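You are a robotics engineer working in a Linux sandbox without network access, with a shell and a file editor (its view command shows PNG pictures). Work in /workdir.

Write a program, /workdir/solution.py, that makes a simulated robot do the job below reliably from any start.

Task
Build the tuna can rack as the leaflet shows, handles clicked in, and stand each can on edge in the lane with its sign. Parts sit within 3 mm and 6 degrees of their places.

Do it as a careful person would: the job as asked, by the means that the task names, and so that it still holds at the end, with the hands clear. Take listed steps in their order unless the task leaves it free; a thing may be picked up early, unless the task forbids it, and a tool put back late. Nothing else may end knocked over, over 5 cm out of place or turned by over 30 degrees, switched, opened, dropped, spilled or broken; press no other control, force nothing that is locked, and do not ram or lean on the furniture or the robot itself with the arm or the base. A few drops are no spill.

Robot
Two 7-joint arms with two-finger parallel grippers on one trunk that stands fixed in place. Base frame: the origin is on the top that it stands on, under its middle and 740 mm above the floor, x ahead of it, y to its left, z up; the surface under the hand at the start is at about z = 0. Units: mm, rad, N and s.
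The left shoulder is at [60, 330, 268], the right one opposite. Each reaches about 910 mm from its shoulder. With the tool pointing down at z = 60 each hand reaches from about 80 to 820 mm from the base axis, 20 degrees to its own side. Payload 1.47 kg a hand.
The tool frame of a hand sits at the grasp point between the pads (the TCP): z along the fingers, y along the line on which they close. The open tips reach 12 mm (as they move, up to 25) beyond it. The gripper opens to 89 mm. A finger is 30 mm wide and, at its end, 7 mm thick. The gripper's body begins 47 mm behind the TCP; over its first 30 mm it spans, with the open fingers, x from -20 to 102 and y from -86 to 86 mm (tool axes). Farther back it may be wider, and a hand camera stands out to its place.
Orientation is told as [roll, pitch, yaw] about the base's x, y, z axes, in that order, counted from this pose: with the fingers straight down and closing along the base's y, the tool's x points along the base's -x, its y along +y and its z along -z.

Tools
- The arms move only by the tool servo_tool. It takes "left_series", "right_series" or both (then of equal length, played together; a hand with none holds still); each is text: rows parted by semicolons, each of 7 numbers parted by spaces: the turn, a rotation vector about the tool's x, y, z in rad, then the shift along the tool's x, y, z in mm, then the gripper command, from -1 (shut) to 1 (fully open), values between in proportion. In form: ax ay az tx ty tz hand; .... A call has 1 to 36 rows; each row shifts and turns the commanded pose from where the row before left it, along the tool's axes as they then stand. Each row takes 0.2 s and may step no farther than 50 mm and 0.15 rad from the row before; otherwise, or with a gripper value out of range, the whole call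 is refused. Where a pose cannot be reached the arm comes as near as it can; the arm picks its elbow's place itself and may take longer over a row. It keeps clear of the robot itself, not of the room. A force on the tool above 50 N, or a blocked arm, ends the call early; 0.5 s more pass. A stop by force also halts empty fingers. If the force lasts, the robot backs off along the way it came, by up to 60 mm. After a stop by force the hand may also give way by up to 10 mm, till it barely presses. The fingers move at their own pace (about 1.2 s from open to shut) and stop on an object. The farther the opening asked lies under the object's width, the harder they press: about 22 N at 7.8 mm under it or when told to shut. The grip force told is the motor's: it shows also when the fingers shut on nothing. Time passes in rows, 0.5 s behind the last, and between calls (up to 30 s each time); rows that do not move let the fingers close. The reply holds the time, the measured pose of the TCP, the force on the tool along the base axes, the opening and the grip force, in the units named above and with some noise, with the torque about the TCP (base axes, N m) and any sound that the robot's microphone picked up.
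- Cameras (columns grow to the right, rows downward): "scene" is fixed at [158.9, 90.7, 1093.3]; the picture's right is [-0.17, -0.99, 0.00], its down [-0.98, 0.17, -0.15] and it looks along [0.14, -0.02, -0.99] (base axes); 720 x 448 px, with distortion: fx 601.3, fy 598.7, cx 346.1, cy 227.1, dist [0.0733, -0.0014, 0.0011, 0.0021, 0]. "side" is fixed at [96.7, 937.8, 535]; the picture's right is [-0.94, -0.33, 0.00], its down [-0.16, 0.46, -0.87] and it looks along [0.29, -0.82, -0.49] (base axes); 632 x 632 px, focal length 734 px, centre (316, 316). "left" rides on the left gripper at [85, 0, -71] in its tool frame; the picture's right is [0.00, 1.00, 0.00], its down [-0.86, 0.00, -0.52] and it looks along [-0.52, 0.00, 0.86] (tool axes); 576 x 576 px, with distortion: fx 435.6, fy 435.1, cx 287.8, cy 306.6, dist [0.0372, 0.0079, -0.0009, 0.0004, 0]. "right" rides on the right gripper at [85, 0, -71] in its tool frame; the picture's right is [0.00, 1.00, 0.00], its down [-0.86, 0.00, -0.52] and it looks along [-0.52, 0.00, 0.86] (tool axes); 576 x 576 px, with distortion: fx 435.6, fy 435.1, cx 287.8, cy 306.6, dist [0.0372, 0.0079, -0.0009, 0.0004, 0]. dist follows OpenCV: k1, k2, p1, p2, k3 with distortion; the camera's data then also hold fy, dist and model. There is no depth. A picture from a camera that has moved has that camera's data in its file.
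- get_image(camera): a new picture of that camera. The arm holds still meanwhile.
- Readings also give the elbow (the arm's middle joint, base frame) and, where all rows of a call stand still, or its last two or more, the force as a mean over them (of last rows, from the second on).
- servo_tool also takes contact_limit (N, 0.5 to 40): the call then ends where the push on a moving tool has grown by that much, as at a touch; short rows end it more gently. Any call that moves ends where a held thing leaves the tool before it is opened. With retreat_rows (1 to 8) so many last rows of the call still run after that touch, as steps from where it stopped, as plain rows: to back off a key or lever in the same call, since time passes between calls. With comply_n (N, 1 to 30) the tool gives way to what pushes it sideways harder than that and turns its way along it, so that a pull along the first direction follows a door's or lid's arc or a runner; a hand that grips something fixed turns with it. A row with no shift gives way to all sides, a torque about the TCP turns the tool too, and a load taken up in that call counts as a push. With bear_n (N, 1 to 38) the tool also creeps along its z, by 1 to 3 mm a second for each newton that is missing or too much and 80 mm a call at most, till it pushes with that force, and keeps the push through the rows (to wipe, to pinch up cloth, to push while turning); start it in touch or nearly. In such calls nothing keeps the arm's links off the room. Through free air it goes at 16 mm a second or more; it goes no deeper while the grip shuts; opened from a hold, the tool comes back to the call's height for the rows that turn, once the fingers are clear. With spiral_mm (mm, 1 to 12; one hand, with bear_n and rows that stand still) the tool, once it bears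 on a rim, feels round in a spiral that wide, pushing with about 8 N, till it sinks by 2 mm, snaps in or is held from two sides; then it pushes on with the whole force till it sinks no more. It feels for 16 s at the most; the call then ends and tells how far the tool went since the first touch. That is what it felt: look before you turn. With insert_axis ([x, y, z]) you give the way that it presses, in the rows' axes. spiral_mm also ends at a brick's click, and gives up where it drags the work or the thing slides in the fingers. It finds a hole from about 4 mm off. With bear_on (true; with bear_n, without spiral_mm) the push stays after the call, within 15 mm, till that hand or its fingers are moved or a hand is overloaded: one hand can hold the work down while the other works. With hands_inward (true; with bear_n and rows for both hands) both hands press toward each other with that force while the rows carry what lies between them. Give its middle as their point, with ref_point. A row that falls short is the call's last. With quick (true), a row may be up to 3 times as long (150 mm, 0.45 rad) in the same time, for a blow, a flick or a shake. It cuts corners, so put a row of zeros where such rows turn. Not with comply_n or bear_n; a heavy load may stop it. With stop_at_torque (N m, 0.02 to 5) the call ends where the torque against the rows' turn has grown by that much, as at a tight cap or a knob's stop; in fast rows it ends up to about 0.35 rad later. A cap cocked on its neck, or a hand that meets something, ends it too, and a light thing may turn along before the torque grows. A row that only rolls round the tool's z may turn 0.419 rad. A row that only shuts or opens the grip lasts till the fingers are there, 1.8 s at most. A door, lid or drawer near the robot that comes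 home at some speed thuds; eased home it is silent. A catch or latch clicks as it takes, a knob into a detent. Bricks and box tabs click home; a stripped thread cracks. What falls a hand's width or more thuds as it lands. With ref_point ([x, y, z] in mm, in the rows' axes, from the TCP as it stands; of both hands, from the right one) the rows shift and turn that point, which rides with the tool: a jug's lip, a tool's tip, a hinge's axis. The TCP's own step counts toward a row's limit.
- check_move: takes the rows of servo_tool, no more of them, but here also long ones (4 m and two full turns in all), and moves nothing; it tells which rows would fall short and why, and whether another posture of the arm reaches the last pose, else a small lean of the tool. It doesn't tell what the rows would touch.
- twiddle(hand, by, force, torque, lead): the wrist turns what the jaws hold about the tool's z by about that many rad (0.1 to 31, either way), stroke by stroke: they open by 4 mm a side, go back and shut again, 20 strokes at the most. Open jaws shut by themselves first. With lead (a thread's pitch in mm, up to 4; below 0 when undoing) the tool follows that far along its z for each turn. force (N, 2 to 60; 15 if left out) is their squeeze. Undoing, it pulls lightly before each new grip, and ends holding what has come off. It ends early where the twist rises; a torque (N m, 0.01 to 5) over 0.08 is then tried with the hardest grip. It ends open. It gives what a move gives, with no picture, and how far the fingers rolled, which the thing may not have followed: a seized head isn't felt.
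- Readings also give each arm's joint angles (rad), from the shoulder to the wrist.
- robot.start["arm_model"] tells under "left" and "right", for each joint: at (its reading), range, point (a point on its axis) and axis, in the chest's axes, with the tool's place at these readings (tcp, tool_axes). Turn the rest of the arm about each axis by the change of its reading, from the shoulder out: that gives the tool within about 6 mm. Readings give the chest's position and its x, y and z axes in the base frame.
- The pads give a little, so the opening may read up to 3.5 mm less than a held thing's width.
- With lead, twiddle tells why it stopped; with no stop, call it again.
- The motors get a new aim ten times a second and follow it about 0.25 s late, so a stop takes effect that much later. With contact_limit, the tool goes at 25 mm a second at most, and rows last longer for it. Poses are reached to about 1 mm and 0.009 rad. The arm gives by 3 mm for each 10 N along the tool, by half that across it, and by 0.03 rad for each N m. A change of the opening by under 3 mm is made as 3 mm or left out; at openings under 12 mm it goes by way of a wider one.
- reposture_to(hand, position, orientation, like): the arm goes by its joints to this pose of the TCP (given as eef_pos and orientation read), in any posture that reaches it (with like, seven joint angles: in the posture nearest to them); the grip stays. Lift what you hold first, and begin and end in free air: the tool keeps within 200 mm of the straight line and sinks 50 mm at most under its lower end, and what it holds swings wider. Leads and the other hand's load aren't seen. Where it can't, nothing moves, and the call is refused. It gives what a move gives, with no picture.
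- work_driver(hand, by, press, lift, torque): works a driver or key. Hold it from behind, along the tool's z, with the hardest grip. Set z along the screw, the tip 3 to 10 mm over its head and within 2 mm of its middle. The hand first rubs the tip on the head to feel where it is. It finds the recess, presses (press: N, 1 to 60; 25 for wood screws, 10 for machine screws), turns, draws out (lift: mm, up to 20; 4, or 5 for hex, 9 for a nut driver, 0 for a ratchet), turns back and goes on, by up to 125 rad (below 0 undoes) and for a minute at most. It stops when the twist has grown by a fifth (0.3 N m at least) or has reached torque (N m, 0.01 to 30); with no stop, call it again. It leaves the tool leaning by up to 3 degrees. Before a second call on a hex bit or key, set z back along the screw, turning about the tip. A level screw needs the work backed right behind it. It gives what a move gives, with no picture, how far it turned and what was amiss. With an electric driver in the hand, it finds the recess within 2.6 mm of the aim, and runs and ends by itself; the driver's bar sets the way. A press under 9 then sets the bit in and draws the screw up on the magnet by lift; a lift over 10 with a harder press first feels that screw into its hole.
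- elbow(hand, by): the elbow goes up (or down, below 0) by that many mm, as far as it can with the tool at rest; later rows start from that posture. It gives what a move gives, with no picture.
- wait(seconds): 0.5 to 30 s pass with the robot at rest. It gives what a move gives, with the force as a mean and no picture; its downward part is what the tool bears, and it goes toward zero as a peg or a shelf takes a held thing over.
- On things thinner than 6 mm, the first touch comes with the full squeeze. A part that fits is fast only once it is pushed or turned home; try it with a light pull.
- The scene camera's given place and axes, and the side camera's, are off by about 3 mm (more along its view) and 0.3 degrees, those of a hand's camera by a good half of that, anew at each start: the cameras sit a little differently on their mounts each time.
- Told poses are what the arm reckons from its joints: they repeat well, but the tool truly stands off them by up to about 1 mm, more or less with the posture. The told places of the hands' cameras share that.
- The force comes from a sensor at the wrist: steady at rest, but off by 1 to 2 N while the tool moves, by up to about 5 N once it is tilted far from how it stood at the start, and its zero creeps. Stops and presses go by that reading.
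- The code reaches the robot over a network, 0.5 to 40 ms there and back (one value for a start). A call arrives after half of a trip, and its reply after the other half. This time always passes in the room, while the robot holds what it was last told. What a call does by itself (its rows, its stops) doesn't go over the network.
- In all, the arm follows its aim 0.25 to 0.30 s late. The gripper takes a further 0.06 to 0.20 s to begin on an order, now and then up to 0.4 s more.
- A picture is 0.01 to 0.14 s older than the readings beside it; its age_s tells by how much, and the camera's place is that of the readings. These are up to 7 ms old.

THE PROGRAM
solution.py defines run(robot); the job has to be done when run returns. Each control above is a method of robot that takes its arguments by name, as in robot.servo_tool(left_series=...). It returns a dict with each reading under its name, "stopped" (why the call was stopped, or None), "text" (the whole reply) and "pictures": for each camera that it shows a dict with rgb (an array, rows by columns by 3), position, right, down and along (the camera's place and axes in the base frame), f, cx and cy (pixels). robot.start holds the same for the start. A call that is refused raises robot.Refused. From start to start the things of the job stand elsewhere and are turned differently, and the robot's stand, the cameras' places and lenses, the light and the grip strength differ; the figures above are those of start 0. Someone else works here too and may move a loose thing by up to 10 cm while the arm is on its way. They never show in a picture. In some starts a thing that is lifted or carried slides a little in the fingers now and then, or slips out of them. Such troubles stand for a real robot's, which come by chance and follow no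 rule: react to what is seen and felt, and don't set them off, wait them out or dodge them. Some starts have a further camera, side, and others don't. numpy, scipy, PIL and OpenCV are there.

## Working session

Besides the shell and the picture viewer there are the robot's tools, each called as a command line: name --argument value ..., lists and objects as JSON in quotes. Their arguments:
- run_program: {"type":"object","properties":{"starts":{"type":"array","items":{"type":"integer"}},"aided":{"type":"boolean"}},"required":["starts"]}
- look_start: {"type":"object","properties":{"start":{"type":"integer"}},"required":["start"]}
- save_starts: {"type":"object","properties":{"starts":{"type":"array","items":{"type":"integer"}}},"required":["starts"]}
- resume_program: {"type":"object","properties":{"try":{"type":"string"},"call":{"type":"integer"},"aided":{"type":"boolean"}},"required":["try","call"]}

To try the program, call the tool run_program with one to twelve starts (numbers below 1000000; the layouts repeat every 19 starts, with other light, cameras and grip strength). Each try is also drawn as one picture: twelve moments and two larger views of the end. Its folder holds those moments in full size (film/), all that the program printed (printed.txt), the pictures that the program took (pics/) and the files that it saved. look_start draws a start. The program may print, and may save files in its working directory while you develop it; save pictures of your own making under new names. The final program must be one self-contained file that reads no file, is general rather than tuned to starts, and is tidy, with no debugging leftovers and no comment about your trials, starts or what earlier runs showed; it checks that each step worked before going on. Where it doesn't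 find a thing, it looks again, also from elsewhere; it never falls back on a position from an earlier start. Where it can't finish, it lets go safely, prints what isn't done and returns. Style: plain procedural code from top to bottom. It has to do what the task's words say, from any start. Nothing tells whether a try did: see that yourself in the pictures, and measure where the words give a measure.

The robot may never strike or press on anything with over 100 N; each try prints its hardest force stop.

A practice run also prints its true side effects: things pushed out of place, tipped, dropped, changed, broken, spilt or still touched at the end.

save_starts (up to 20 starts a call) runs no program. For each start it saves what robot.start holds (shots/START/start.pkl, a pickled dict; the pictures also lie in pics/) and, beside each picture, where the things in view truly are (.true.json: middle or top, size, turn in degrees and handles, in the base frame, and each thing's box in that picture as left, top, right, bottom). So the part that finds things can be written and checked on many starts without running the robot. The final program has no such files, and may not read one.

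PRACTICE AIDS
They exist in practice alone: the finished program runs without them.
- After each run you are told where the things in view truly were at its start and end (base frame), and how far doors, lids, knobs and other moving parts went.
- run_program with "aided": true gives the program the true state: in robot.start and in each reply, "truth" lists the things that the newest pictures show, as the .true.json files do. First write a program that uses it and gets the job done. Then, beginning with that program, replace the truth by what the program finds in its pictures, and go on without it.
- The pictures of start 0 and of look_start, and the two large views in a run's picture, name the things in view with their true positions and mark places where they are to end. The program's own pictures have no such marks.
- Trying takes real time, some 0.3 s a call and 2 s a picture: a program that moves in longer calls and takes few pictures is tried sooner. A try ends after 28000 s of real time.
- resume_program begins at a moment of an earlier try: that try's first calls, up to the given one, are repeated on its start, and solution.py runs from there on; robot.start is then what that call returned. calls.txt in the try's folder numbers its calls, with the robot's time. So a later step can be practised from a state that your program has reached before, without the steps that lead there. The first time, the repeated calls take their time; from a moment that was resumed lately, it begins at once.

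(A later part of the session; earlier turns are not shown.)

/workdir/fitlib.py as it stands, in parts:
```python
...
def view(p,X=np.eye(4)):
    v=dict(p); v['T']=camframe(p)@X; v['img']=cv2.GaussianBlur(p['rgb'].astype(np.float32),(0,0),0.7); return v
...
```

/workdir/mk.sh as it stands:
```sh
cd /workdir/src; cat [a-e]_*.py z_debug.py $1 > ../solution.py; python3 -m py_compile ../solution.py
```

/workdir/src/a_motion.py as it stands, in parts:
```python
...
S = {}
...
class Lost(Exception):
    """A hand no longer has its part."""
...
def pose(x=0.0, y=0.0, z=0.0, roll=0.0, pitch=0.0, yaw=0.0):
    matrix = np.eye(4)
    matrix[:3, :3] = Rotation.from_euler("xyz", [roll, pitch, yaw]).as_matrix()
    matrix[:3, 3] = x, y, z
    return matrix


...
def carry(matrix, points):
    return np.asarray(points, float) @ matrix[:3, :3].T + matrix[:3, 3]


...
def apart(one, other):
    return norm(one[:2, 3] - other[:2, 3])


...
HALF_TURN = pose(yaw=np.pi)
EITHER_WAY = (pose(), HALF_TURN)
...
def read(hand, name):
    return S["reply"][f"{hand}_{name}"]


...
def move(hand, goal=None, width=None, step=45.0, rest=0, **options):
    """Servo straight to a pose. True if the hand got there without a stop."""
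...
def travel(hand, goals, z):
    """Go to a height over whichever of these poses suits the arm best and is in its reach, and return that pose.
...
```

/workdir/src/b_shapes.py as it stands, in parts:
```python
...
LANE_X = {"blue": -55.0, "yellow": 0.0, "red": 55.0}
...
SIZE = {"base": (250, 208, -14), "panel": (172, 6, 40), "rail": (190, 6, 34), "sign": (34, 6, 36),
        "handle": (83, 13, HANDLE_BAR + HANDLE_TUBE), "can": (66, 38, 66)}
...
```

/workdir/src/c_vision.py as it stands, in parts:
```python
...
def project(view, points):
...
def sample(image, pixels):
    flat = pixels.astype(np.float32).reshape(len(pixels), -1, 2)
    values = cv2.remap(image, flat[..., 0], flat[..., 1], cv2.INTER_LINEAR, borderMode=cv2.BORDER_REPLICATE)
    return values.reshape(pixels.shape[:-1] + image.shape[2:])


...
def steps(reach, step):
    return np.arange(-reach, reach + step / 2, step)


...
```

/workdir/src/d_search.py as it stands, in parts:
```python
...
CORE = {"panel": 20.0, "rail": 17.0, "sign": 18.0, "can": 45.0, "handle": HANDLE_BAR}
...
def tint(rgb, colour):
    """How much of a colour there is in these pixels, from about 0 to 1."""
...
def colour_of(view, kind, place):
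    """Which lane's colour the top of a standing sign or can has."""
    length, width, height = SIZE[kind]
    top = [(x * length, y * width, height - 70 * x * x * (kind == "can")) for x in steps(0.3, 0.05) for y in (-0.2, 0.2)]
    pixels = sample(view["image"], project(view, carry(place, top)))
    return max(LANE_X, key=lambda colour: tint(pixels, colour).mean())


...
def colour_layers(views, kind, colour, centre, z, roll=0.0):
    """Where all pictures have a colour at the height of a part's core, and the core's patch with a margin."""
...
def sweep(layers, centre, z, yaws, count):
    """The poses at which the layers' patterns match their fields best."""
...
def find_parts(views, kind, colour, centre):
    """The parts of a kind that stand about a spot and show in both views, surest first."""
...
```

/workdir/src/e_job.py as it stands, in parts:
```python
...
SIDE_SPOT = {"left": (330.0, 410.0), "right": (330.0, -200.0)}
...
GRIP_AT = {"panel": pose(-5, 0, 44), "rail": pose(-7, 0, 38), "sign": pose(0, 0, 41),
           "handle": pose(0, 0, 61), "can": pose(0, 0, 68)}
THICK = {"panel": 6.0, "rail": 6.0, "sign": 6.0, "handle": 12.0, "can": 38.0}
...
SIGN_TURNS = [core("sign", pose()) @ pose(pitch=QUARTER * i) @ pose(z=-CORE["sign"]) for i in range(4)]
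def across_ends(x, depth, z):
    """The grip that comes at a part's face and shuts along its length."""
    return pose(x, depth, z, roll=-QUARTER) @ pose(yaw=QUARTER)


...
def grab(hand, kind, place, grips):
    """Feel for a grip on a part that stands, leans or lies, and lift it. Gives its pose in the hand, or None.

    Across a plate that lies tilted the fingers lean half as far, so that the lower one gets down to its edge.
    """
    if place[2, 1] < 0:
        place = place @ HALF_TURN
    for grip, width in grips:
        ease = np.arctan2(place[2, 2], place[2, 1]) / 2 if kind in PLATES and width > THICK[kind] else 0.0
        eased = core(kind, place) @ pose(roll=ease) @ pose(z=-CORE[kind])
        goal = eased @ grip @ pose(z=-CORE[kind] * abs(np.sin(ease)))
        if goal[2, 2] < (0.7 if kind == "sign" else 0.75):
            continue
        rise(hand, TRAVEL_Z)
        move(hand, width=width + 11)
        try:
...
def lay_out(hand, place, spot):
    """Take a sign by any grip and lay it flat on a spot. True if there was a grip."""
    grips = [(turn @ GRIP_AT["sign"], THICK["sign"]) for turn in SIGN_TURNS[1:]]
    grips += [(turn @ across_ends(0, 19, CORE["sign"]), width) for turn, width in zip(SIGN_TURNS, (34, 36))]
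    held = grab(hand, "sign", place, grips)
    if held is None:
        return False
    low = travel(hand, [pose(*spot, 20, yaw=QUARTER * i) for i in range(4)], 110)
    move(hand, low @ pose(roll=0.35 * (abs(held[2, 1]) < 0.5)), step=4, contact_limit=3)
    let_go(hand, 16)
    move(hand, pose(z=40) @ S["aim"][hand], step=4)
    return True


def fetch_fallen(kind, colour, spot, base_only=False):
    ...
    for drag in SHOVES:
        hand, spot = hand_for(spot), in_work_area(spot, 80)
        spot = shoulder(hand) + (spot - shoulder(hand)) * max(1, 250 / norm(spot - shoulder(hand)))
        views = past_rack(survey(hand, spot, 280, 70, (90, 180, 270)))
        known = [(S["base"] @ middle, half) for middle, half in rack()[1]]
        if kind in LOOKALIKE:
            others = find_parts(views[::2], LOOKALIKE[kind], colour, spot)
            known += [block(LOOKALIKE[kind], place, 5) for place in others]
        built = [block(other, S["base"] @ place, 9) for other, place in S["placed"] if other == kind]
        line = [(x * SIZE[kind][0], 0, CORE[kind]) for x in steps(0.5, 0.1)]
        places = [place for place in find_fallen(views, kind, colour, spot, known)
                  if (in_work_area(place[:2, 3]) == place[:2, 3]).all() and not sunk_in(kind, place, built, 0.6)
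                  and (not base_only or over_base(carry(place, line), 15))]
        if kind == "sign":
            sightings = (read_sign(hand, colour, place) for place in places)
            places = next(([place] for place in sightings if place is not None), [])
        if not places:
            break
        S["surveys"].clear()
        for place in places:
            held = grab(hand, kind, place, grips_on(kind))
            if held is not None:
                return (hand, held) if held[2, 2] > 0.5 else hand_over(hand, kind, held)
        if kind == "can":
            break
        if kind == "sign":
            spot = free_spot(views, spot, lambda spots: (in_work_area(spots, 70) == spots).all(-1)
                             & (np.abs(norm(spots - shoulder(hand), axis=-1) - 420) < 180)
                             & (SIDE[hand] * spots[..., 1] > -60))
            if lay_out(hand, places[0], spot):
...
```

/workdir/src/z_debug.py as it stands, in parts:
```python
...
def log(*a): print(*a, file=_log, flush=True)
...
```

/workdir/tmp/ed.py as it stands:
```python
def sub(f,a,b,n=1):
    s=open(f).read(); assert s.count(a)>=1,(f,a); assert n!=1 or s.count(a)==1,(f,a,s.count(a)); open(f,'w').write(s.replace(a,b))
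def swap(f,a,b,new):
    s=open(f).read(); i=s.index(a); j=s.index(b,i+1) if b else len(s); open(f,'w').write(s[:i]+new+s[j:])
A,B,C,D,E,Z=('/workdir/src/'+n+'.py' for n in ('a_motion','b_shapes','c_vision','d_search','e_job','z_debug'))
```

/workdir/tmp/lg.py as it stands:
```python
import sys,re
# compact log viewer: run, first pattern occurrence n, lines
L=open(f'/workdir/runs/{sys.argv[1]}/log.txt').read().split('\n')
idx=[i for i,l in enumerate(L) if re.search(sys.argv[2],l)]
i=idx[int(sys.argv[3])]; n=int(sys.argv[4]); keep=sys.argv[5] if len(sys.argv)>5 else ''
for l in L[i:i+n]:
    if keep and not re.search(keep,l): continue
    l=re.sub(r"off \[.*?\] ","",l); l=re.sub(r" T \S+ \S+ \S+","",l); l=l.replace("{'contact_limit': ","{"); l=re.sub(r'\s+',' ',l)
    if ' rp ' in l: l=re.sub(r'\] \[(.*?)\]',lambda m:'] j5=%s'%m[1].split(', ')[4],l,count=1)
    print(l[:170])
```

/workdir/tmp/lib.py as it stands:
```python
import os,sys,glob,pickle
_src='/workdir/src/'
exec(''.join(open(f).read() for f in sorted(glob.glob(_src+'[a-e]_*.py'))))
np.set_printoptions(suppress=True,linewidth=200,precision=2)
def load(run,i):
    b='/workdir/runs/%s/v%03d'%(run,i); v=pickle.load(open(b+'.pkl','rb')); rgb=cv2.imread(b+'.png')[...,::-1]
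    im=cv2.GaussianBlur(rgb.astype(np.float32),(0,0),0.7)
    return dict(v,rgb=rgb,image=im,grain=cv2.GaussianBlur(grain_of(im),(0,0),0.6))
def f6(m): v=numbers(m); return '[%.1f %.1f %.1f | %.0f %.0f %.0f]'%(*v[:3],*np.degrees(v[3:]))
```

```bash
cd /workdir && grep -n "read yellow" runs/031_start112/log.txt | sed -n 3,6p | cut -c1-220; python3 tmp/lg.py 031_start112 'read yellow' 3 40 | head -40; echo; grep -n "read blue" runs/031_start114/log.txt | sed -n 2,4p | cut -c1-220;  python3 tmp/lg.py 031_start114 'read blue' 1 36
```

```text
964:  read yellow [358.3 -8.8 23.4 | 1062 1386 -2292] -> [336.5 -7.1 9.3 | 130 -167 2945] share 0.50 marks 0.11 0.03 -0.06 0.09 [([341.0, -18.0, 27.0], 168.0, 47)]
1031:  read yellow [323.5 -27.2 13.6 | 800 -71 2867] -> [324.1 -27.4 14.6 | 805 -58 2868] share 0.75 marks 0.38 0.00 -0.03 -0.01 [([329.0, -16.0, 27.0], 164.0, 46)]
1119:  read yellow [325.3 -26.8 14.1 | 828 -75 2870] -> [325.5 -27.4 14.7 | 818 -71 2862] share 0.74 marks 0.38 0.00 -0.03 -0.01 [([330.0, -16.0, 27.0], 164.0, 47)]
1208:  read yellow [326.2 -24.6 13.7 | 808 -79 2870] -> [326.8 -25.1 14.2 | 813 -74 2864] share 0.73 marks 0.38 -0.00 -0.03 -0.01 [([331.0, -14.0, 27.0], 164.0, 47)]
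 read yellow [323.5 -27.2 13.6 | 800 -71 2867] -> [324.1 -27.4 14.6 | 805 -58 2868] share 0.75 marks 0.38 0.00 -0.03 -0.01 [([329.0, -16.0, 27.0], 164.0, 46)]
 GRAB
 t1366.0 r [290.9 16.2 169.9 | 2 -2 -705] F 0.8 0.2 -0.5 w 88.7 0.1 
 t1367.6 r [290.5 16.7 169.9 | 2 -2 -705] F 0.6 0.3 -0.4 w 45.3 0.0 
 t1368.4 r [290.3 16.4 200.5 | 2 -2 -705] F 0.6 0.4 -0.4 w 45.3 0.1 
 t1370.3 r rp [323.7 -33.4 200.0 | 0 0 -1900] j5=0.003 w 45.3 
 t1371.7 r [323.8 -33.2 140.1 | -4 0 -1895] F 0.6 0.3 -0.3 w 45.3 0.1 
 t1375.3 r [311.5 -87.8 92.6 | -79 761 -1901] F 0.8 0.5 -0.5 w 45.3 0.1 {5} 
 t1379.1 r [321.3 -45.5 47.7 | -84 766 -1902] F 0.6 0.4 -0.5 w 45.3 0.2 {4} 
 t1380.9 r [322.7 -40.1 41.8 | -84 766 -1901] F 0.4 0.2 -0.1 w 45.3 0.0 {3} TOUCH 
 t1381.7 r [322.7 -40.1 41.8 | -84 766 -1901] F 0.4 0.1 -0.2 w 45.3 0.0 
 t1385.0 r [311.5 -87.5 92.0 | -83 768 -1902] F 0.5 0.6 -0.6 w 45.3 0.0 {10} 
 grabbed False
 LAY OUT
 GRAB
 t1387.0 r [312.3 -87.8 169.6 | 4 -2 -1899] F 0.8 0.4 0.3 w 45.3 0.0 
 t1387.8 r [312.3 -86.9 169.8 | 2 0 -1897] F 0.6 0.2 -0.3 w 45.3 0.1 
 t1388.6 r [311.4 -87.7 199.8 | 2 2 -1897] F 0.9 0.3 -0.1 w 45.3 0.0 
 t1393.0 r rp [325.6 -28.0 200.0 | 0 0 1241] j5=0.017 w 45.3 
 t1394.4 r [325.5 -27.7 140.1 | -0 -2 1243] F 0.7 0.3 -0.1 w 45.3 0.0 
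 t1397.8 r [314.2 -82.2 98.9 | 79 -766 1241] F 0.8 0.4 -0.5 w 45.3 0.0 {5} 
 t1401.5 r [323.4 -40.2 53.0 | 75 -764 1245] F 0.6 0.5 -0.5 w 45.3 0.1 {4} 
 t1402.9 r [323.2 -36.5 50.9 | 77 -764 1243] F 1.0 -0.1 0.4 w 45.3 0.0 {3} TOUCH 
 t1403.6 r [323.1 -36.5 50.8 | 77 -764 1243] F 0.9 -0.2 0.3 w 45.3 0.1 
 t1406.9 r [313.6 -82.1 98.2 | 77 -763 1243] F 0.3 0.4 -0.5 w 45.3 0.0 {10} 
 t1408.7 r [313.8 -81.7 169.8 | 3 0 1245] F 0.3 0.6 0.4 w 45.3 0.1 
 t1410.0 r [314.1 -81.9 169.8 | 2 0 1245] F 0.7 0.2 -0.2 w 48.0 0.0 
 t1413.6 r rp [325.6 -28.0 170.0 | 0 0 2868] j5=-0.002 w 48.0 
 t1414.8 r [325.5 -28.2 140.1 | -2 2 2862] F 0.7 0.1 -0.2 w 48.0 0.2 
 t1418.1 r [313.8 -81.7 99.0 | -764 -54 2868] F 0.5 0.3 -0.4 w 48.0 0.1 {5} 
 t1421.9 r [322.9 -39.3 53.5 | -769 -56 2869] F 0.4 0.1 -0.5 w 48.0 0.0 {4} 
 t1423.3 r [323.6 -36.0 50.8 | -769 -56 2869] F 0.1 1.1 1.2 w 48.0 0.0 {3} TOUCH 
 t1424.1 r [323.9 -36.9 50.4 | -769 -56 2868] F -0.1 0.2 0.6 w 48.0 0.1 
 t1427.3 r [313.4 -82.8 98.2 | -769 -57 2868] F 0.5 0.5 -0.6 w 48.0 0.0 {10} 
 grabbed False
 laid False [ 154.507 -109.099]
 SHOVE ((0, -45),)
 t1429.4 r [313.8 -82.3 169.4 | 2 2 2864] F 0.9 0.2 -0.4 w 48.0 0.0 
 t1430.9 r [313.8 -82.5 170.4 | 2 2 2864] F 0.7 0.3 -0.2 w 0.0 20.8 
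 t1432.0 r rp [327.3 -18.9 170.0 | 0 0 2866] j5=0.009 w 0.0 

590:  read blue [236.3 43.5 24.7 | 1490 670 -1971] -> [201.9 55.3 26.9 | 1654 -658 1177] share 0.75 marks -0.15 0.12 0.54 0.10 [([217.0, 48.0, 26.0], 67.0, 95)]
676:  read blue [202.5 57.1 24.1 | 1562 -553 1222] -> [201.2 56.7 25.5 | 1556 -591 1222] share 0.70 marks 0.51 0.10 -0.13 0.12 [([217.0, 50.0, 25.0], 70.0, 91)]
763:  read blue [208.7 41.6 14.3 | 1066 -128 2845] -> [196.3 61.8 24.9 | 1687 -501 1190] share 0.56 marks 0.17 -0.08 0.04 0.38 [([213.0, 53.0, 25.0], 69.0, 90)]
 read blue [236.3 43.5 24.7 | 1490 670 -1971] -> [201.9 55.3 26.9 | 1654 -658 1177] share 0.75 marks -0.15 0.12 0.54 0.10 [([217.0, 48.0, 26.0], 67.0, 95)]
 GRAB
 t699.4 l [257.7 71.4 170.3 | 3 2 -2623] F 0.2 0.0 0.1 w 88.8 0.0 
 t700.7 l [257.8 71.3 170.3 | 3 2 -2623] F 0.1 0.1 0.0 w 44.9 0.0 
 t702.2 l rp [208.3 40.7 170.0 | 0 0 2798] j5=0.012 w 44.9 
 t703.4 l [208.3 40.5 140.1 | 0 -3 2799] F -0.3 0.1 -0.1 w 44.9 0.2 
 t706.4 l [195.8 -7.2 104.4 | -656 -63 2796] F -0.2 -0.2 0.0 w 44.9 0.0 {5} 
 t710.1 l [205.7 30.2 54.6 | -656 -63 2796] F -0.4 -0.5 0.0 w 44.9 0.0 {4} 
 t711.5 l [206.1 31.0 52.5 | -654 -63 2796] F -0.5 -1.5 -0.6 w 44.4 0.0 {3} TOUCH 
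 t712.3 l [206.2 31.3 52.8 | -654 -63 2794] F -0.5 -2.1 -0.1 w 44.4 0.0 
 t715.4 l [195.9 -7.3 104.4 | -658 -64 2796] F -0.2 -0.3 0.1 w 44.9 0.1 {10} 
 grabbed False
 LAY OUT
 GRAB
 t717.1 l [196.2 -7.1 169.8 | 0 2 2800] F -0.2 -0.1 0.2 w 44.9 0.1 
 t717.9 l [196.3 -7.3 169.9 | -2 0 2800] F -0.2 -0.2 0.2 w 44.9 0.0 
 t718.8 l rp [215.8 38.0 170.0 | 0 0 2798] j5=0.016 w 44.9 
 t719.9 l [216.2 38.2 139.7 | -2 0 2800] F -0.2 0.1 0.3 w 44.9 0.0 
 t722.9 l [203.5 -9.4 103.3 | -660 -61 2801] F -0.4 -0.4 0.1 w 44.9 0.1 {5} 
 t726.7 l [213.8 27.8 54.4 | -660 -61 2801] F -0.2 -0.4 0.0 w 44.9 0.1 {4} 
 t728.0 l [213.8 28.2 52.6 | -658 -61 2800] F -0.5 -1.6 -0.3 w 44.4 0.1 {3} TOUCH 
 t728.8 l [213.9 28.5 52.7 | -658 -61 2800] F -0.6 -2.0 0.1 w 44.4 0.0 
 t731.9 l [203.2 -10.0 103.7 | -658 -61 2801] F -0.3 -0.2 0.0 w 44.9 0.0 {10} 
 t733.4 l [203.8 -9.6 170.1 | 0 2 2800] F -0.3 -0.1 0.0 w 44.9 0.0 
 t734.7 l [204.3 -9.5 170.2 | 2 0 2800] F -0.1 0.0 0.2 w 47.5 0.1 
 t737.4 l rp [215.8 38.0 170.0 | 0 0 1177] j5=0.003 w 47.5 
 t738.5 l [216.2 38.3 139.9 | 0 0 1175] F 0.0 0.0 0.4 w 47.5 0.0 
 t741.5 l [203.8 -10.4 103.6 | 77 -658 1180] F -0.3 -0.3 0.1 w 47.5 0.2 {5} 
 t745.3 l [213.8 27.8 54.4 | 79 -659 1178] F -0.3 -0.2 0.1 w 47.5 0.0 {4} 
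 t746.7 l [214.0 29.9 51.4 | 79 -658 1178] F -0.4 -0.3 0.0 w 47.5 0.0 {3} TOUCH 
 t747.5 l [213.9 29.5 51.6 | 79 -658 1178] F -0.5 -0.3 0.0 w 47.5 0.0 
 t750.7 l [203.4 -9.7 104.3 | 77 -658 1178] F -0.3 -0.2 0.1 w 47.5 0.1 {10} 
 grabbed False
 laid False [132. -59.3]
 SHOVE ((65, 0),)
 t752.2 l [204.1 -10.2 170.4 | -2 -3 1175] F 0.0 0.0 -0.1 w 47.5 0.0 
```

```bash
cd /workdir && for s in 107 109 113 114; do python3 tmp/lg.py 031_start$s 'PICK 9' 0 60 'PICK|look|found|sight|fallen' | head -12; done
```

```text
PICK 9 sign yellow
 look v100 right pick sign
 look v101 right pick sign
 found sign yellow [215.8 -234.8 10.0 | 0 0 1573]
 look v102 right pick sign
 sight sign [215.4 -233.7 9.9 | 0 0 1577] moved [1.1 0.4 -0.1 | 0 0 4] share 0.68 truth-est -1.3 0.4 0.1 yaw -0.4 tilt 0
 look v103 right pick sign
 look v104 right pick sign
 found sign yellow [215.7 -234.8 10.0 | 0 0 1578]
 look v105 right pick sign
 sight sign [215.7 -233.9 9.9 | 0 0 1575] moved [0.9 -0.0 -0.1 | 0 0 -3] share 0.72 truth-est -1.1 0.7 0.1 yaw -0.3 tilt 0
 look v106 left pick sign
PICK 9 sign yellow
 look v088 right pick sign
 look v089 right pick sign
 found sign yellow [213.1 -287.7 10.0 | 0 0 1579]
 look v090 right pick sign
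 sight sign [213.0 -287.8 9.9 | -0 0 1582] moved [-0.0 0.2 -0.1 | -0 0 3] share 0.61 truth-est -1.3 0.0 0.1 yaw 0.4 tilt 0
 look v091 right pick sign
 look v092 right pick sign
 found sign yellow [213.1 -287.9 10.0 | 0 0 1581]
 look v093 right pick sign
 sight sign [212.9 -287.6 9.9 | -0 0 1580] moved [0.3 0.2 -0.1 | -0 0 -0] share 0.61 truth-est -1.4 -0.1 0.1 yaw 0.4 tilt 0
 look v094 right pick sign
PICK 9 sign yellow
 look v091 right pick sign
 look v092 right pick sign
 found sign yellow [214.5 -284.8 10.0 | 0 0 1572] [431.8 -119.4 10.0 | 0 0 1717]
 look v093 right pick sign
 sight sign [214.3 -284.2 9.9 | 0 0 1573] moved [0.5 0.3 -0.1 | 0 0 0] share 0.72 truth-est -0.8 -0.7 0.1 yaw -0.1 tilt 0
 look v094 right pick sign
 sight sign [432.0 -125.2 9.9 | -0 0 -1508] moved [5.8 -0.7 -0.1 | -0 0 -83] share 0.35 truth-est -183.8 -83.6 -5.0 yaw -1.6 tilt 0
 look v095 right pick sign
 look v096 right pick sign
 found sign yellow [214.6 -284.7 10.0 | 0 0 1574]
 look v097 right pick sign
PICK 9 sign yellow
 look v134 right pick sign
 look v135 right pick sign
 found sign yellow [264.8 -284.0 10.0 | 0 0 1573]
 look v136 right pick sign
 sight sign [264.7 -283.9 10.0 | -0 0 1570] moved [0.0 0.0 -0.0 | -0 0 -3] share 0.69 truth-est -1.1 -0.3 0.0 yaw 0.1 tilt 0
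 look v137 right pick sign
 look v138 right pick sign
 found sign yellow [264.7 -283.7 10.0 | 0 0 1572]
 look v139 right pick sign
 sight sign [264.7 -283.5 9.9 | 0 0 1572] moved [0.2 -0.0 -0.1 | 0 0 0] share 0.67 truth-est -1.5 -0.3 0.1 yaw -0.1 tilt 0
 look v140 left pick sign
```

```bash
cd /workdir && cat > tmp/t24.py <<'E'
exec(open('/workdir/tmp/lib.py').read())
import re
R={}
for d in sorted(glob.glob('/workdir/runs/029_*')+glob.glob('/workdir/runs/024_*')+glob.glob('/workdir/runs/031_*')):
    run=d.split('/')[-1]; L=open(d+'/log.txt').read().split('\n')
    for l in L:
        m=re.match(r'PICK \d+ (\w+) (\w+)',l)
        if m: kind,col=m[1],m[2]
        m=re.search(r'look v(\d+)',l)
        if m: i=int(m[1])
        m=re.match(r'\s+sight (sign|can) \[(.*?) \| (.*?)\].*share (\S+)',l)
        if m and float(m[4])>0.42:
            place=pose(*map(float,m[2].split()),*[float(a)/1000 for a in m[3].split()]); v=load(run,i)
            length,width,height=SIZE[kind]
            top=[(x*length,y*width,height-70*x*x*(kind=='can')) for x in steps(0.3,0.05) for y in (-.2,.2)]
            px=sample(v['image'],project(v,carry(place,top))); r,g,b=px.mean(0)
            R.setdefault((kind,col),[]).append((g/r,b/r,r))
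for k,a in R.items():
    a=np.array(a); print(k,len(a),'g/r',np.percentile(a[:,0],[0,5,50,95,100]),'b/r',np.percentile(a[:,1],[0,5,50,95,100]))
E
timeout 300 python3 tmp/t24.py
```

```text
('sign', 'blue') 49 g/r [1.02 1.07 1.67 1.79 1.84] b/r [1.21 1.32 2.74 3.22 3.34]
('sign', 'yellow') 45 g/r [0.73 0.74 0.86 0.98 0.99] b/r [0.14 0.16 0.5  0.65 0.65]
('sign', 'red') 37 g/r [0.27 0.3  0.32 0.58 0.64] b/r [0.21 0.24 0.28 0.54 0.64]
('can', 'blue') 39 g/r [0.86 1.1  1.24 1.37 1.45] b/r [0.72 1.29 1.66 2.02 2.08]
('can', 'yellow') 28 g/r [0.74 0.76 0.82 0.89 0.9 ] b/r [0.2  0.22 0.31 0.44 0.47]
('can', 'red') 28 g/r [0.45 0.46 0.52 0.59 0.62] b/r [0.38 0.39 0.47 0.58 0.59]
```

```bash
cd /workdir && python3 - <<'E'
exec(open('/workdir/tmp/ed.py').read())
sub(D,'''    pixels = sample(view["image"], project(view, carry(place, top)))
    return max(LANE_X, key=lambda colour: tint(pixels, colour).mean())
''','''    red, green, blue = sample(view["image"], project(view, carry(place, top))).mean(0)
    return "blue" if blue > red else "yellow" if green - blue > 0.6 * (red - green) else "red"
''')
sub(E,'''for other, place in S["placed"] if other == kind]''','''for other, place in S["placed"] if other == kind != "sign"]''')
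E
sed -i 's|append((g/r,b/r,r))|append(((g-b)/(r-b),b/r,r))|' tmp/t24.py
cat > tmp/t25.py <<'E'
exec(open('/workdir/tmp/lib.py').read())
import re
for d in sorted(glob.glob('/workdir/runs/029_*')+glob.glob('/workdir/runs/03[01]_*')):
    run=d.split('/')[-1]; L=open(d+'/log.txt').read()
    ids=[int(x) for x in re.findall(r'look v(\d+) right pick sign',L)][:2]
    if len(ids)<2: continue
    vs=[load(run,i) for i in ids]; c=SIDE_SPOT['right']; out=[]
    for kind,z,n in (('sign',44,1),('can',55,2)):
        G=sweep(colour_layers(vs,kind,'yellow',c,z),c,10,np.radians(range(0,180,10)),8)
        P=find_parts(vs,kind,'yellow',c)
        out+=[kind[0],len(P),[int(np.argmin([apart(p,g) for g in G])) for p in P],len(G)]
    print(run[2:3]+run[-4:],*out,end=' | ')
E
export OMP_NUM_THREADS=1; (timeout 400 python3 tmp/t24.py > tmp/o0 & timeout 400 python3 tmp/t25.py > tmp/o1; wait); cat tmp/o0 tmp/o1
```

```text
('sign', 'blue') 49 g/r [0.58 0.59 0.64 0.77 0.88] b/r [1.21 1.32 2.74 3.22 3.34]
('sign', 'yellow') 45 g/r [0.65 0.67 0.74 0.93 0.97] b/r [0.14 0.16 0.5  0.65 0.65]
('sign', 'red') 37 g/r [-0.    0.02  0.07  0.1   0.13] b/r [0.21 0.24 0.28 0.54 0.64]
('can', 'blue') 39 g/r [0.5  0.58 0.64 0.67 0.71] b/r [0.72 1.29 1.66 2.02 2.08]
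('can', 'yellow') 28 g/r [0.68 0.69 0.75 0.81 0.82] b/r [0.2  0.22 0.31 0.44 0.47]
('can', 'red') 28 g/r [-0.03 -0.01  0.11  0.12  0.13] b/r [0.38 0.39 0.47 0.58 0.59]
9t100 s 1 [0] 8 c 2 [0, 1] 2 | 9t101 s 1 [0] 8 c 2 [1, 0] 2 | 9t102 s 1 [0] 7 c 2 [0, 1] 2 | 9t103 s 1 [0] 8 c 2 [1, 0] 2 | 9t104 s 1 [3] 8 c 2 [0, 1] 2 | 9t105 s 1 [0] 8 c 2 [1, 0] 2 | 9t106 s 1 [0] 8 c 2 [0, 1] 2 | 9t107 s 1 [0] 8 c 2 [0, 1] 2 | 9t108 s 1 [0] 8 c 2 [1, 0] 2 | 9t109 s 1 [0] 8 c 2 [0, 1] 2 | 9t110 s 1 [0] 8 c 2 [1, 0] 2 | 9t111 s 1 [0] 8 c 2 [1, 0] 2 | 0t101 s 1 [0] 8 c 2 [1, 0] 2 | 0t103 s 1 [0] 8 c 2 [1, 0] 2 | 0t104 s 1 [4] 8 c 2 [0, 1] 2 | 0t105 s 1 [0] 8 c 2 [1, 0] 2 | 0t106 s 1 [0] 8 c 2 [0, 1] 2 | 0t107 s 1 [0] 8 c 2 [0, 1] 2 | 0t109 s 1 [0] 8 c 2 [0, 1] 2 | 0t110 s 1 [0] 8 c 2 [0, 1] 2 | 1t103 s 1 [0] 8 c 2 [1, 0] 2 | 1t104 s 1 [2] 8 c 2 [0, 1] 2 | 1t105 s 1 [0] 8 c 2 [0, 1] 2 | 1t107 s 1 [0] 8 c 2 [0, 2] 3 | 1t109 s 1 [0] 8 c 2 [0, 1] 2 | 1t112 s 1 [0] 8 c 2 [1, 0] 2 | 1t113 s 1 [0] 8 c 2 [0, 1] 2 | 1t114 s 1 [0] 8 c 2 [0, 1] 2 | 
```

```bash
cd /workdir && python3 - <<'E'
exec(open('/workdir/tmp/ed.py').read())
sub(E,'''    grips = [(turn @ GRIP_AT["sign"], THICK["sign"]) for turn in SIGN_TURNS[1:]]
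    grips += [(turn @ across_ends(0, 19, CORE["sign"]), width) for turn, width in zip(SIGN_TURNS, (34, 36))]
''','''    sides = list(zip(SIGN_TURNS, (34, 36, 34, 36)))
    foot, length = max(sides, key=lambda side: (place @ side[0])[2, 2])
    lean = np.arctan2((place @ foot)[2, 2], place[2, 1])
    grips = [(turn @ GRIP_AT["sign"], THICK["sign"]) for turn in SIGN_TURNS[1:]]
    grips += [(foot @ pose(roll=lean) @ across_ends(0, 23, 0), length)]
    grips += [(turn @ across_ends(0, 19, CORE["sign"]), width) for turn, width in sides[:2]]
''')
sub(E,'''    if place[2, 1] < 0:
        place = place @ HALF_TURN
    for grip, width in grips:''','''    for grip, width in grips:''')
sub(E,'''        S["surveys"].clear()
        for place in places:
''','''        S["surveys"].clear()
        places = [place @ HALF_TURN if place[2, 1] < 0 else place for place in places]
        for place in places:
''')
E
cat > src/ex15.py <<'E'

RESUME=('031_start112',8)
_steps, _put = leaflet_steps, put
def leaflet_steps(): return _steps()[:11]
def put(hand, kind, held, sure, spot):
    todo = D.setdefault('inject', {8: (2, -97), 9: (-4, -95), 10: (3, -84)})
    if len(S['placed']) in todo:
        dx, y = todo.pop(len(S['placed']))
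        goal = S['base'] @ pose(spot[0, 3] + dx, y, 1.5, roll=-0.3)
        goal = travel(hand, [goal @ t @ inv(held) for t in EITHER_WAY], 120)
        move(hand, goal, contact_limit=3)
        S['load'].clear(); move(hand, width=THICK[kind] + 5); move(hand, S['aim'][hand] @ pose(z=40), step=5)
        raise Lost(hand)
    _put(hand, kind, held, sure, spot)
E
sh mk.sh ex15.py; grep STATE runs/031_start112/log.txt | sed -n 9p
```

```text
STATE 8 after call 316
```

resume_program --try "031_start112" --call 316 --aided true

```text
start 112: the program ran to its end; ended at 2659 s after 1305 calls; force stops 0; side effects: none; picture: runs/032_start112/film.png
truly, at the start (base frame, mm): can rack base middle [366.0, 60.0, 7.0], turned -12.0 degrees; lane panel middle [415.0, 460.0, 30.0], turned 0.0 degrees; lane panel middle [415.0, 415.0, 30.0], turned 0.0 degrees; lane panel middle [415.0, 370.0, 30.0], turned 0.0 degrees; lane panel middle [415.0, 325.0, 30.0], turned 0.0 degrees; cross rail middle [290.0, 380.0, 27.0], turned -90.0 degrees; cross rail middle [245.0, 380.0, 27.0], turned -90.0 degrees; brine sign middle [264.0, -250.0, 28.0], turned -87.0 degrees; brine tuna can middle [459.0, -324.0, 43.0], turned -177.0 degrees; brine tuna can middle [360.0, -160.0, 43.0], turned -177.0 degrees; oil sign middle [269.0, -335.0, 28.0], turned -87.0 degrees; oil tuna can middle [450.0, -155.0, 43.0], turned -177.0 degrees; oil tuna can middle [365.0, -245.0, 43.0], turned -177.0 degrees; chilli sign middle [259.0, -165.0, 28.0], turned -87.0 degrees; chilli tuna can middle [454.0, -240.0, 43.0], turned -177.0 degrees; chilli tuna can middle [369.0, -329.0, 43.0], turned -177.0 degrees
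truly, at the end (base frame, mm): can rack base middle [360.0, 58.0, 7.0], turned -14.0 degrees; lane panel middle [443.0, 51.0, 26.0], turned -104.0 degrees; lane panel middle [283.0, 89.0, 26.0], turned -103.0 degrees; lane panel middle [336.0, 77.0, 26.0], turned -103.0 degrees; lane panel middle [390.0, 64.0, 26.0], turned -103.0 degrees; cross rail middle [346.0, -2.0, 33.0], turned 167.0 degrees; cross rail middle [380.0, 142.0, 33.0], turned 167.0 degrees; brine sign middle [286.0, -17.0, 23.0], turned 167.0 degrees; brine tuna can middle [459.0, -324.0, 43.0], turned -177.0 degrees; brine tuna can middle [358.0, -160.0, 43.0], turned 3.0 degrees; oil sign middle [339.0, -29.0, 23.0], turned -14.0 degrees; oil tuna can middle [449.0, -155.0, 43.0], turned -177.0 degrees; oil tuna can middle [364.0, -245.0, 43.0], turned -177.0 degrees; chilli sign middle [392.0, -42.0, 23.0], turned 167.0 degrees; chilli tuna can middle [454.0, -240.0, 43.0], turned -177.0 degrees; chilli tuna can middle [369.0, -329.0, 43.0], turned -177.0 degrees
LOST 8 put  296,0,93 c443; F 292,-16,16/91; r87; g+; handed; LOST 9 put  345,-9,91 c571; F 342,-16,26/49; r49; g-; g-; sh; F 342,-16,25/52; r51; g-; g-; sh; F 336,-22,20/93; r83; g-; g+; laid 163,-5; F 161,13,1/89; r88; g+; handed; LOST 9 put  339,-27,169 c848; F 252,-115,11/89; r90; g-; g+; laid 161,-5; F 178,-4,2/86; r89; g-; g-; sh; F 356,131,52/59; r-; r90; g+; handed; slide 9 2.1; LOST 10 put  402,-14,110 c1124; F 400,-24,31/92; r22; g-; g-; sh; F 396,-33,22/95; r-; F 394,-32,18/93; r-; F 392,-31,19/97; r-; r-; F 394,-32,18/94; r-; r-; r-; F 394,-32,16/93; r-; r-; r-; F 368,157,59/89; r-; F 394,-32,17/91; r-; r-; F 336,56,36/75; r-; r-; F 347,11,55/92; r-; F 393,-47,16/90; r91; g+; handed; The rack is built and filled.
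```

```bash
cd /workdir; ls -l --time-style=full-iso runs/032_start112/ | awk '{print $7,$9}' | grep -E 'v[0-9]*[05].png|state|log' | cut -c1-8,19- | tr '\n' ' '; echo; for d in runs/029_start10[0-3] runs/031_start1*; do ls -ld --time-style=full-iso $d/log.txt $d/v001.png | awk '{print $7,$9}' | cut -c1-8,19- | tr '\n' ' '; echo; done; ps aux --sort=-%cpu | head -4 | cut -c1-200; python3 tmp/lg.py 032_start112 'read yellow' 0 44 | cut -c1-150 | tail -34
```

```text
16:14:44 log.txt 15:38:13 state10.pkl 14:56:02 state8.pkl 15:21:31 state9.pkl 14:56:25 v005.png 14:59:07 v010.png 15:02:40 v015.png 15:05:44 v020.png 15:09:42 v025.png 15:14:27 v030.png 15:16:06 v035.png 15:19:22 v040.png 15:21:59 v045.png 15:25:01 v050.png 15:26:51 v055.png 15:31:35 v060.png 15:32:31 v065.png 15:36:57 v070.png 15:38:48 v075.png 15:42:30 v080.png 15:44:28 v085.png 15:45:25 v090.png 15:47:07 v095.png 15:49:05 v100.png 15:50:01 v105.png 15:51:54 v110.png 15:52:53 v115.png 15:54:28 v120.png 15:55:25 v125.png 15:56:25 v130.png 15:58:13 v135.png 16:00:08 v140.png 16:01:06 v145.png 16:02:09 v150.png 16:03:11 v155.png 16:05:07 v160.png 16:06:04 v165.png 16:07:53 v170.png 16:09:42 v175.png 16:13:15 v180.png 
07:35:07 runs/029_start100/log.txt 07:13:07 runs/029_start100/v001.png 
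07:36:28 runs/029_start101/log.txt 07:13:35 runs/029_start101/v001.png 
07:38:27 runs/029_start102/log.txt 07:13:35 runs/029_start102/v001.png 
07:35:15 runs/029_start103/log.txt 07:14:13 runs/029_start103/v001.png 
12:30:37 runs/031_start103/log.txt 11:17:23 runs/031_start103/v001.png 
12:22:14 runs/031_start104/log.txt 11:16:35 runs/031_start104/v001.png 
12:37:16 runs/031_start105/log.txt 11:17:19 runs/031_start105/v001.png 
13:07:09 runs/031_start107/log.txt 11:16:37 runs/031_start107/v001.png 
12:39:17 runs/031_start109/log.txt 11:17:23 runs/031_start109/v001.png 
14:26:30 runs/031_start112/log.txt 11:16:38 runs/031_start112/v001.png 
13:34:31 runs/031_start113/log.txt 11:16:34 runs/031_start113/v001.png 
13:16:15 runs/031_start114/log.txt 11:17:24 runs/031_start114/v001.png 
USER       PID %CPU %MEM    VSZ   RSS TTY      STAT START   TIME COMMAND
root         1  0.5  0.3  66184 13780 ?        S<Ll Dec24   6:13 /process_api --firecracker-init --addr 0.0.0.0:2024 --max-ws-buffer-size 32768 --block-local-connections --log-vsock-port 5002 --contro
root      9216  0.2  0.0      0     0 ?        I    14:34   0:15 [kdamond.0]
 t744.0 r [338.3 -41.5 43.3 | -49 705 -1817] F -0.1 -0.5 -0.2 w 45.3 0.2 
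 t747.4 r [331.4 -86.3 96.7 | -49 707 -1819] F 0.1 0.5 -0.5 w 45.3 0.0 {10} 
 grabbed False
 LAY OUT
 GRAB
 t749.4 r [330.5 -86.4 169.7 | 0 0 -1817] F -0.2 0.4 -0.4 w 45.3 0.1 
 t750.2 r [330.5 -86.4 169.6 | -4 0 -1817] F 0.1 0.3 -0.2 w 45.3 0.0 
 t751.2 r rp [340.5 -30.8 170.0 | 0 0 -1786] j5=0.007 w 45.3 
 t752.4 r [340.2 -31.1 140.1 | -4 2 -1789] F 0.4 0.2 -0.3 w 45.3 0.0 
 t753.9 r [343.6 -31.7 118.0 | -37 -2 -1789] F 0.4 0.3 -0.1 w 45.3 0.1 {5} 
 t757.6 r [341.8 -31.0 56.3 | -37 -2 -1789] F 0.4 0.0 1.2 w 45.3 0.2 {4} 
 t758.6 r [341.7 -31.0 56.3 | -38 -2 -1789] F 0.3 -0.2 0.9 w 45.3 0.3 {3} TOUCH 
 t759.4 r [341.7 -30.9 56.4 | -37 -2 -1787] F 0.2 -0.3 0.7 w 45.3 0.8 
 t762.5 r [343.6 -31.3 118.9 | -37 0 -1789] F 0.4 0.2 -0.3 w 45.3 0.0 {10} 
 t763.4 r [343.7 -31.7 170.5 | 0 5 -1787] F 0.4 0.2 0.1 w 45.3 0.1 
 t764.2 r [343.8 -31.7 170.1 | -2 3 -1789] F 0.3 0.3 -0.1 w 45.3 0.1 
 t765.0 r [343.9 -31.3 199.9 | 0 5 -1787] F 0.6 0.2 -0.2 w 45.3 0.0 
 t769.4 r rp [340.9 -29.5 200.0 | 0 0 1323] j5=0.007 w 45.3 
 t770.7 r [340.8 -29.3 139.8 | 0 2 1319] F 0.4 0.1 -0.2 w 45.3 0.0 
 t773.9 r [331.8 -81.3 102.2 | 49 -704 1321] F 0.4 0.4 -0.3 w 45.3 0.1 {5} 
 t777.7 r [338.8 -40.5 54.4 | 49 -702 1323] F 0.1 0.2 -0.5 w 45.3 0.1 {4} 
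 t779.0 r [339.1 -38.5 52.6 | 49 -702 1323] F 0.1 -0.3 0.3 w 45.3 0.5 {3} TOUCH 
 t779.8 r [339.1 -38.6 52.6 | 49 -702 1323] F 0.1 -0.1 0.2 w 45.3 0.2 
 t783.0 r [332.4 -80.5 102.1 | 49 -702 1321] F 0.2 0.4 -0.4 w 45.3 0.1 {10} 
 t784.7 r [332.7 -81.0 170.0 | -2 -2 1323] F 0.3 0.2 0.1 w 45.3 0.2 
 t785.5 r [332.5 -80.5 169.8 | 2 -2 1325] F 0.4 0.1 -0.2 w 45.3 0.1 
 t786.3 r [332.1 -80.6 199.8 | 0 -4 1325] F 0.5 0.5 0.0 w 45.3 0.0 
 t788.8 r rp [340.9 -29.5 200.0 | 0 0 2926] j5=0.005 w 45.3 
 t790.1 r [341.0 -29.7 140.0 | 1 2 2928] F 0.3 0.0 -0.3 w 45.3 0.0 
 t793.3 r [331.7 -81.0 101.9 | -710 -38 2928] F 0.1 0.4 -0.4 w 45.3 0.0 {5} 
 t797.1 r [339.2 -40.7 55.0 | -707 -37 2930] F 0.3 0.2 -0.4 w 45.3 0.1 {4} 
 t798.6 r [340.0 -37.6 52.1 | -708 -37 2929] F 0.4 0.4 -0.4 w 46.5 0.1 {3} TOUCH 
 t799.4 r [339.8 -37.6 51.9 | -708 -37 2929] F 0.4 0.2 -0.3 w 48.0 0.0 
 t802.6 r [332.6 -80.2 101.8 | -708 -37 2929] F 0.3 0.4 -0.4 w 48.0 0.0 {10} 
```

```bash
cd /workdir && grep -n "read yellow\|laid\|SHOVE" runs/032_start112/log.txt | cut -c1-170 | head -14; python3 tmp/lg.py 032_start112 'read yellow' 5 48 | cut -c1-130; grep "read red" runs/032_start112/log.txt | cut -c1-200 | head -8
```

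```text
213:  read yellow [339.1 -30.1 14.9 | 868 -54 2931] -> [339.6 -30.6 15.2 | 866 -39 2926] share 0.80 marks 0.44 -0.00 -0.04 -0.02 [([343.0, -19.0, 27.0], 168.0, 50)]
258:  laid False [167.4  -9.2]
259: SHOVE ((65, 0),)
312:  read yellow [338.9 -30.7 14.9 | 915 -25 2924] -> [339.8 -31.3 15.6 | 907 -8 2930] share 0.77 marks 0.45 -0.00 -0.04 -0.02 [([343.0, -19.0, 27.0], 168.0, 52)]
356:  laid False [167.595  -6.643]
357: SHOVE ((0, 35),)
409:  read yellow [354.1 -26.4 22.0 | 1632 226 -1777] -> [333.1 -40.3 17.2 | 1455 71 2921] share 0.54 marks -0.10 -0.02 -0.10 0.31 [([336.0, -23.0, 17.0], 167.0, 90)]
438:  laid True [163.774  -5.292]
470:  read yellow [161.3 -4.4 1.4 | 1556 -5 3135] -> [161.9 -4.7 2.1 | 1552 1 3129] share 0.67 marks 0.53 0.00 -0.04 -0.01 [([163.0, 12.0, 3.0], 180.0, 90)]
541:  read yellow [234.3 -113.5 11.6 | 1556 -5 1488] -> [270.7 -117.0 12.6 | 1579 5 -1666] share 0.58 marks -0.04 -0.00 0.56 0.02 [([253.0, -117.0, 13.0], 85.0, 90)]
570:  laid True [161.6  -5.4]
602:  read yellow [196.9 -4.8 1.7 | 1510 17 -1568] -> [197.6 -5.1 2.6 | 1567 20 -1567] share 0.63 marks 0.53 0.01 -0.04 -0.00 [([180.0, -7.0, 3.0], 91.0, 90)]
647:  laid False [149.6 -95.4]
648: SHOVE ((0, 35),)
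 read yellow [196.9 -4.8 1.7 | 1510 17 -1568] -> [197.6 -5.1 2.6 | 1567 20 -1567] share 0.63 marks 0.53 0.01 -0.04 -0.00 [([180.0,
 GRAB
 t1332.9 r [175.1 -3.7 169.7 | 0 2 -352] F 0.8 0.4 -0.3 w 88.7 0.0 
 t1334.3 r [175.2 -3.7 169.5 | 0 2 -352] F 0.7 0.5 -0.4 w 45.3 0.0 
 t1335.5 r rp [187.7 -5.5 170.0 | 0 0 4] j5=0.005 w 45.3 
 t1336.7 r [188.0 -6.0 139.7 | 0 0 7] F 0.7 0.4 -0.4 w 45.3 0.0 
 t1338.9 r [188.1 -7.3 101.3 | 16 3 6] F 0.7 0.3 -0.4 w 45.3 0.0 {5} 
 t1342.7 r [187.8 -5.8 38.8 | 16 2 6] F 0.5 0.4 -0.3 w 45.3 0.1 {4} 
 t1345.0 r [187.6 -5.4 25.0 | 16 2 6] F 0.8 0.2 0.3 w 45.6 0.2 {3} TOUCH 
 t1346.6 r [187.7 -4.9 25.5 | 19 0 4] F 0.6 0.0 1.5 w 0.0 20.2 
 t1347.9 r [187.6 -5.7 25.3 | 23 7 5] F 0.1 0.8 0.7 w 45.0 0.0 
 t1351.6 r [187.7 -7.1 102.1 | 24 7 5] F 0.6 0.5 -0.4 w 45.0 0.1 {10} 
 grabbed False
 LAY OUT
 GRAB
 t1352.7 r [187.4 -7.3 169.7 | 4 -2 3] F 1.0 0.6 -0.3 w 45.0 0.0 
 t1354.0 r [187.5 -7.2 169.8 | 2 -2 5] F 0.7 0.2 -0.3 w 48.0 0.1 
 t1356.6 r rp [179.8 -23.2 170.0 | 0 0 -1566] j5=0.007 w 48.0 
 t1357.8 r [179.6 -23.3 140.3 | -2 2 -1569] F 0.8 0.4 -0.4 w 48.0 0.1 
 t1359.8 r [180.3 -23.4 105.3 | -2 0 -1569] F 0.8 0.4 -0.1 w 48.0 0.0 {5} 
 t1363.5 r [179.5 -23.4 42.7 | -2 0 -1569] F 0.7 0.5 -0.2 w 48.0 0.0 {4} 
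 t1366.1 r [179.7 -23.0 25.0 | 0 2 -1569] F 0.8 0.3 -0.4 w 48.0 0.1 {3} 
 t1367.7 r [180.0 -22.8 25.4 | -5 3 -1571] F 1.9 0.1 2.4 w 0.0 19.9 
 t1369.3 r [179.8 -23.4 24.8 | -4 -4 -1569] F 0.8 0.4 -0.3 w 46.5 0.0 
 t1373.0 r [180.1 -23.3 105.0 | -5 -2 -1569] F 0.8 0.3 -0.3 w 46.5 0.1 {10} 
 t1374.0 r [180.2 -22.9 169.7 | 0 4 -1567] F 0.6 0.2 -0.5 w 46.5 0.0 
 t1374.8 r [180.0 -22.8 169.3 | 0 -2 -1567] F 0.8 0.2 -0.3 w 46.5 0.0 
 t1377.4 r rp [179.7 -5.5 170.0 | 0 0 -3137] j5=0.024 w 46.5 
 t1378.5 r [179.5 -6.0 140.6 | 0 -3 -3140] F 0.6 0.2 -0.2 w 46.5 0.1 
 t1380.7 r [180.0 -7.5 101.7 | -15 -5 -3140] F 0.8 0.4 -0.1 w 46.5 0.0 {5} 
 t1384.5 r [179.7 -5.9 39.5 | -15 -5 -3140] F 0.7 0.4 -0.2 w 46.5 0.1 {4} 
 t1386.9 r [180.2 -5.2 24.9 | -15 -4 -3140] F 0.8 0.2 0.6 w 44.0 0.3 {3} TOUCH 
 t1388.3 r [180.2 -5.4 25.4 | -19 -2 -3141] F 0.9 -1.0 2.4 w 0.0 19.8 
 t1389.9 r [179.7 -5.7 25.0 | -22 -7 -3135] F 0.6 1.1 1.2 w 44.3 0.1 
 t1393.5 r [180.2 -7.2 101.6 | -19 -5 -3135] F 0.7 0.2 -0.3 w 44.3 0.0 {10} 
 t1394.5 r [180.0 -7.2 169.9 | -2 -2 -3136] F 0.6 0.4 -0.4 w 44.3 0.1 
 t1395.8 r [180.0 -7.1 170.0 | -2 -2 -3136] F 0.8 0.4 -0.3 w 47.7 0.2 
 t1398.4 r rp [179.7 -5.5 170.0 | 0 0 -1567] j5=0.0 w 47.7 
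 t1399.5 r [179.9 -5.5 140.2 | 0 -2 -1567] F 0.8 0.2 -0.2 w 47.7 0.0 
 t1401.7 r [180.2 -7.2 101.5 | -3 21 -1567] F 0.7 0.3 -0.2 w 47.7 0.1 {5} 
 t1405.5 r [179.6 -6.2 38.9 | -4 21 -1569] F 0.7 0.3 -0.2 w 47.7 0.0 {4} 
 t1407.3 r [179.5 -5.4 30.0 | -2 21 -1569] F 0.0 0.0 0.3 w 47.7 0.0 {3} TOUCH 
 t1408.1 r [179.7 -5.2 30.1 | -4 21 -1569] F 0.3 0.3 0.0 w 47.7 0.1 
 t1411.6 r [179.9 -7.0 101.9 | -4 23 -1569] F 0.7 0.1 -0.3 w 47.7 0.0 {10} 
 grabbed False
 laid False [149.6 -95.4]
 SHOVE ((0, 35),)
 t1412.5 r [179.6 -7.1 170.3 | 2 4 -1569] F 0.7 0.4 -0.1 w 47.7 0.0 
  read red [417.9 -29.0 32.6 | 1667 1192 -1706] -> [397.6 -32.1 15.6 | 391 -6 2910] share 0.60 marks 0.11 -0.27 -0.02 0.65 [([399.0, -26.0, 32.0], -13.0, 22)]
  read red [414.0 -36.7 24.4 | 1666 360 -1742] -> False share 0.44 marks 0.01 0.04 -0.02 -0.09 [([393.0, -49.0, 17.0], -12.0, 90)]
  read red [376.6 -27.7 19.9 | 1628 -77 1317] -> False share 0.46 marks 0.01 -0.06 -0.04 0.01 [([393.0, -49.0, 17.0], -12.0, 90)]
  read red [375.6 -27.0 21.4 | 1698 -108 1282] -> False share 0.48 marks 0.02 -0.08 -0.05 0.02 [([393.0, -49.0, 17.0], -12.0, 90)]
  read red [453.0 -222.4 57.9 | 933 171 -2640] -> False share 0.17 marks -0.11 -0.11 0.08 0.05 []
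  read red [376.6 -28.1 19.4 | 1642 -49 1327] -> False share 0.46 marks 0.02 -0.04 -0.02 0.01 [([393.0, -49.0, 17.0], -12.0, 90)]
  read red [438.5 -207.3 65.3 | 143 830 1912] -> False share 0.30 marks -0.03 0.06 0.11 0.00 []
  read red [437.2 -213.9 59.4 | 1791 707 1693] -> False share 0.27 marks -0.10 -0.00 -0.04 -0.06 []
```

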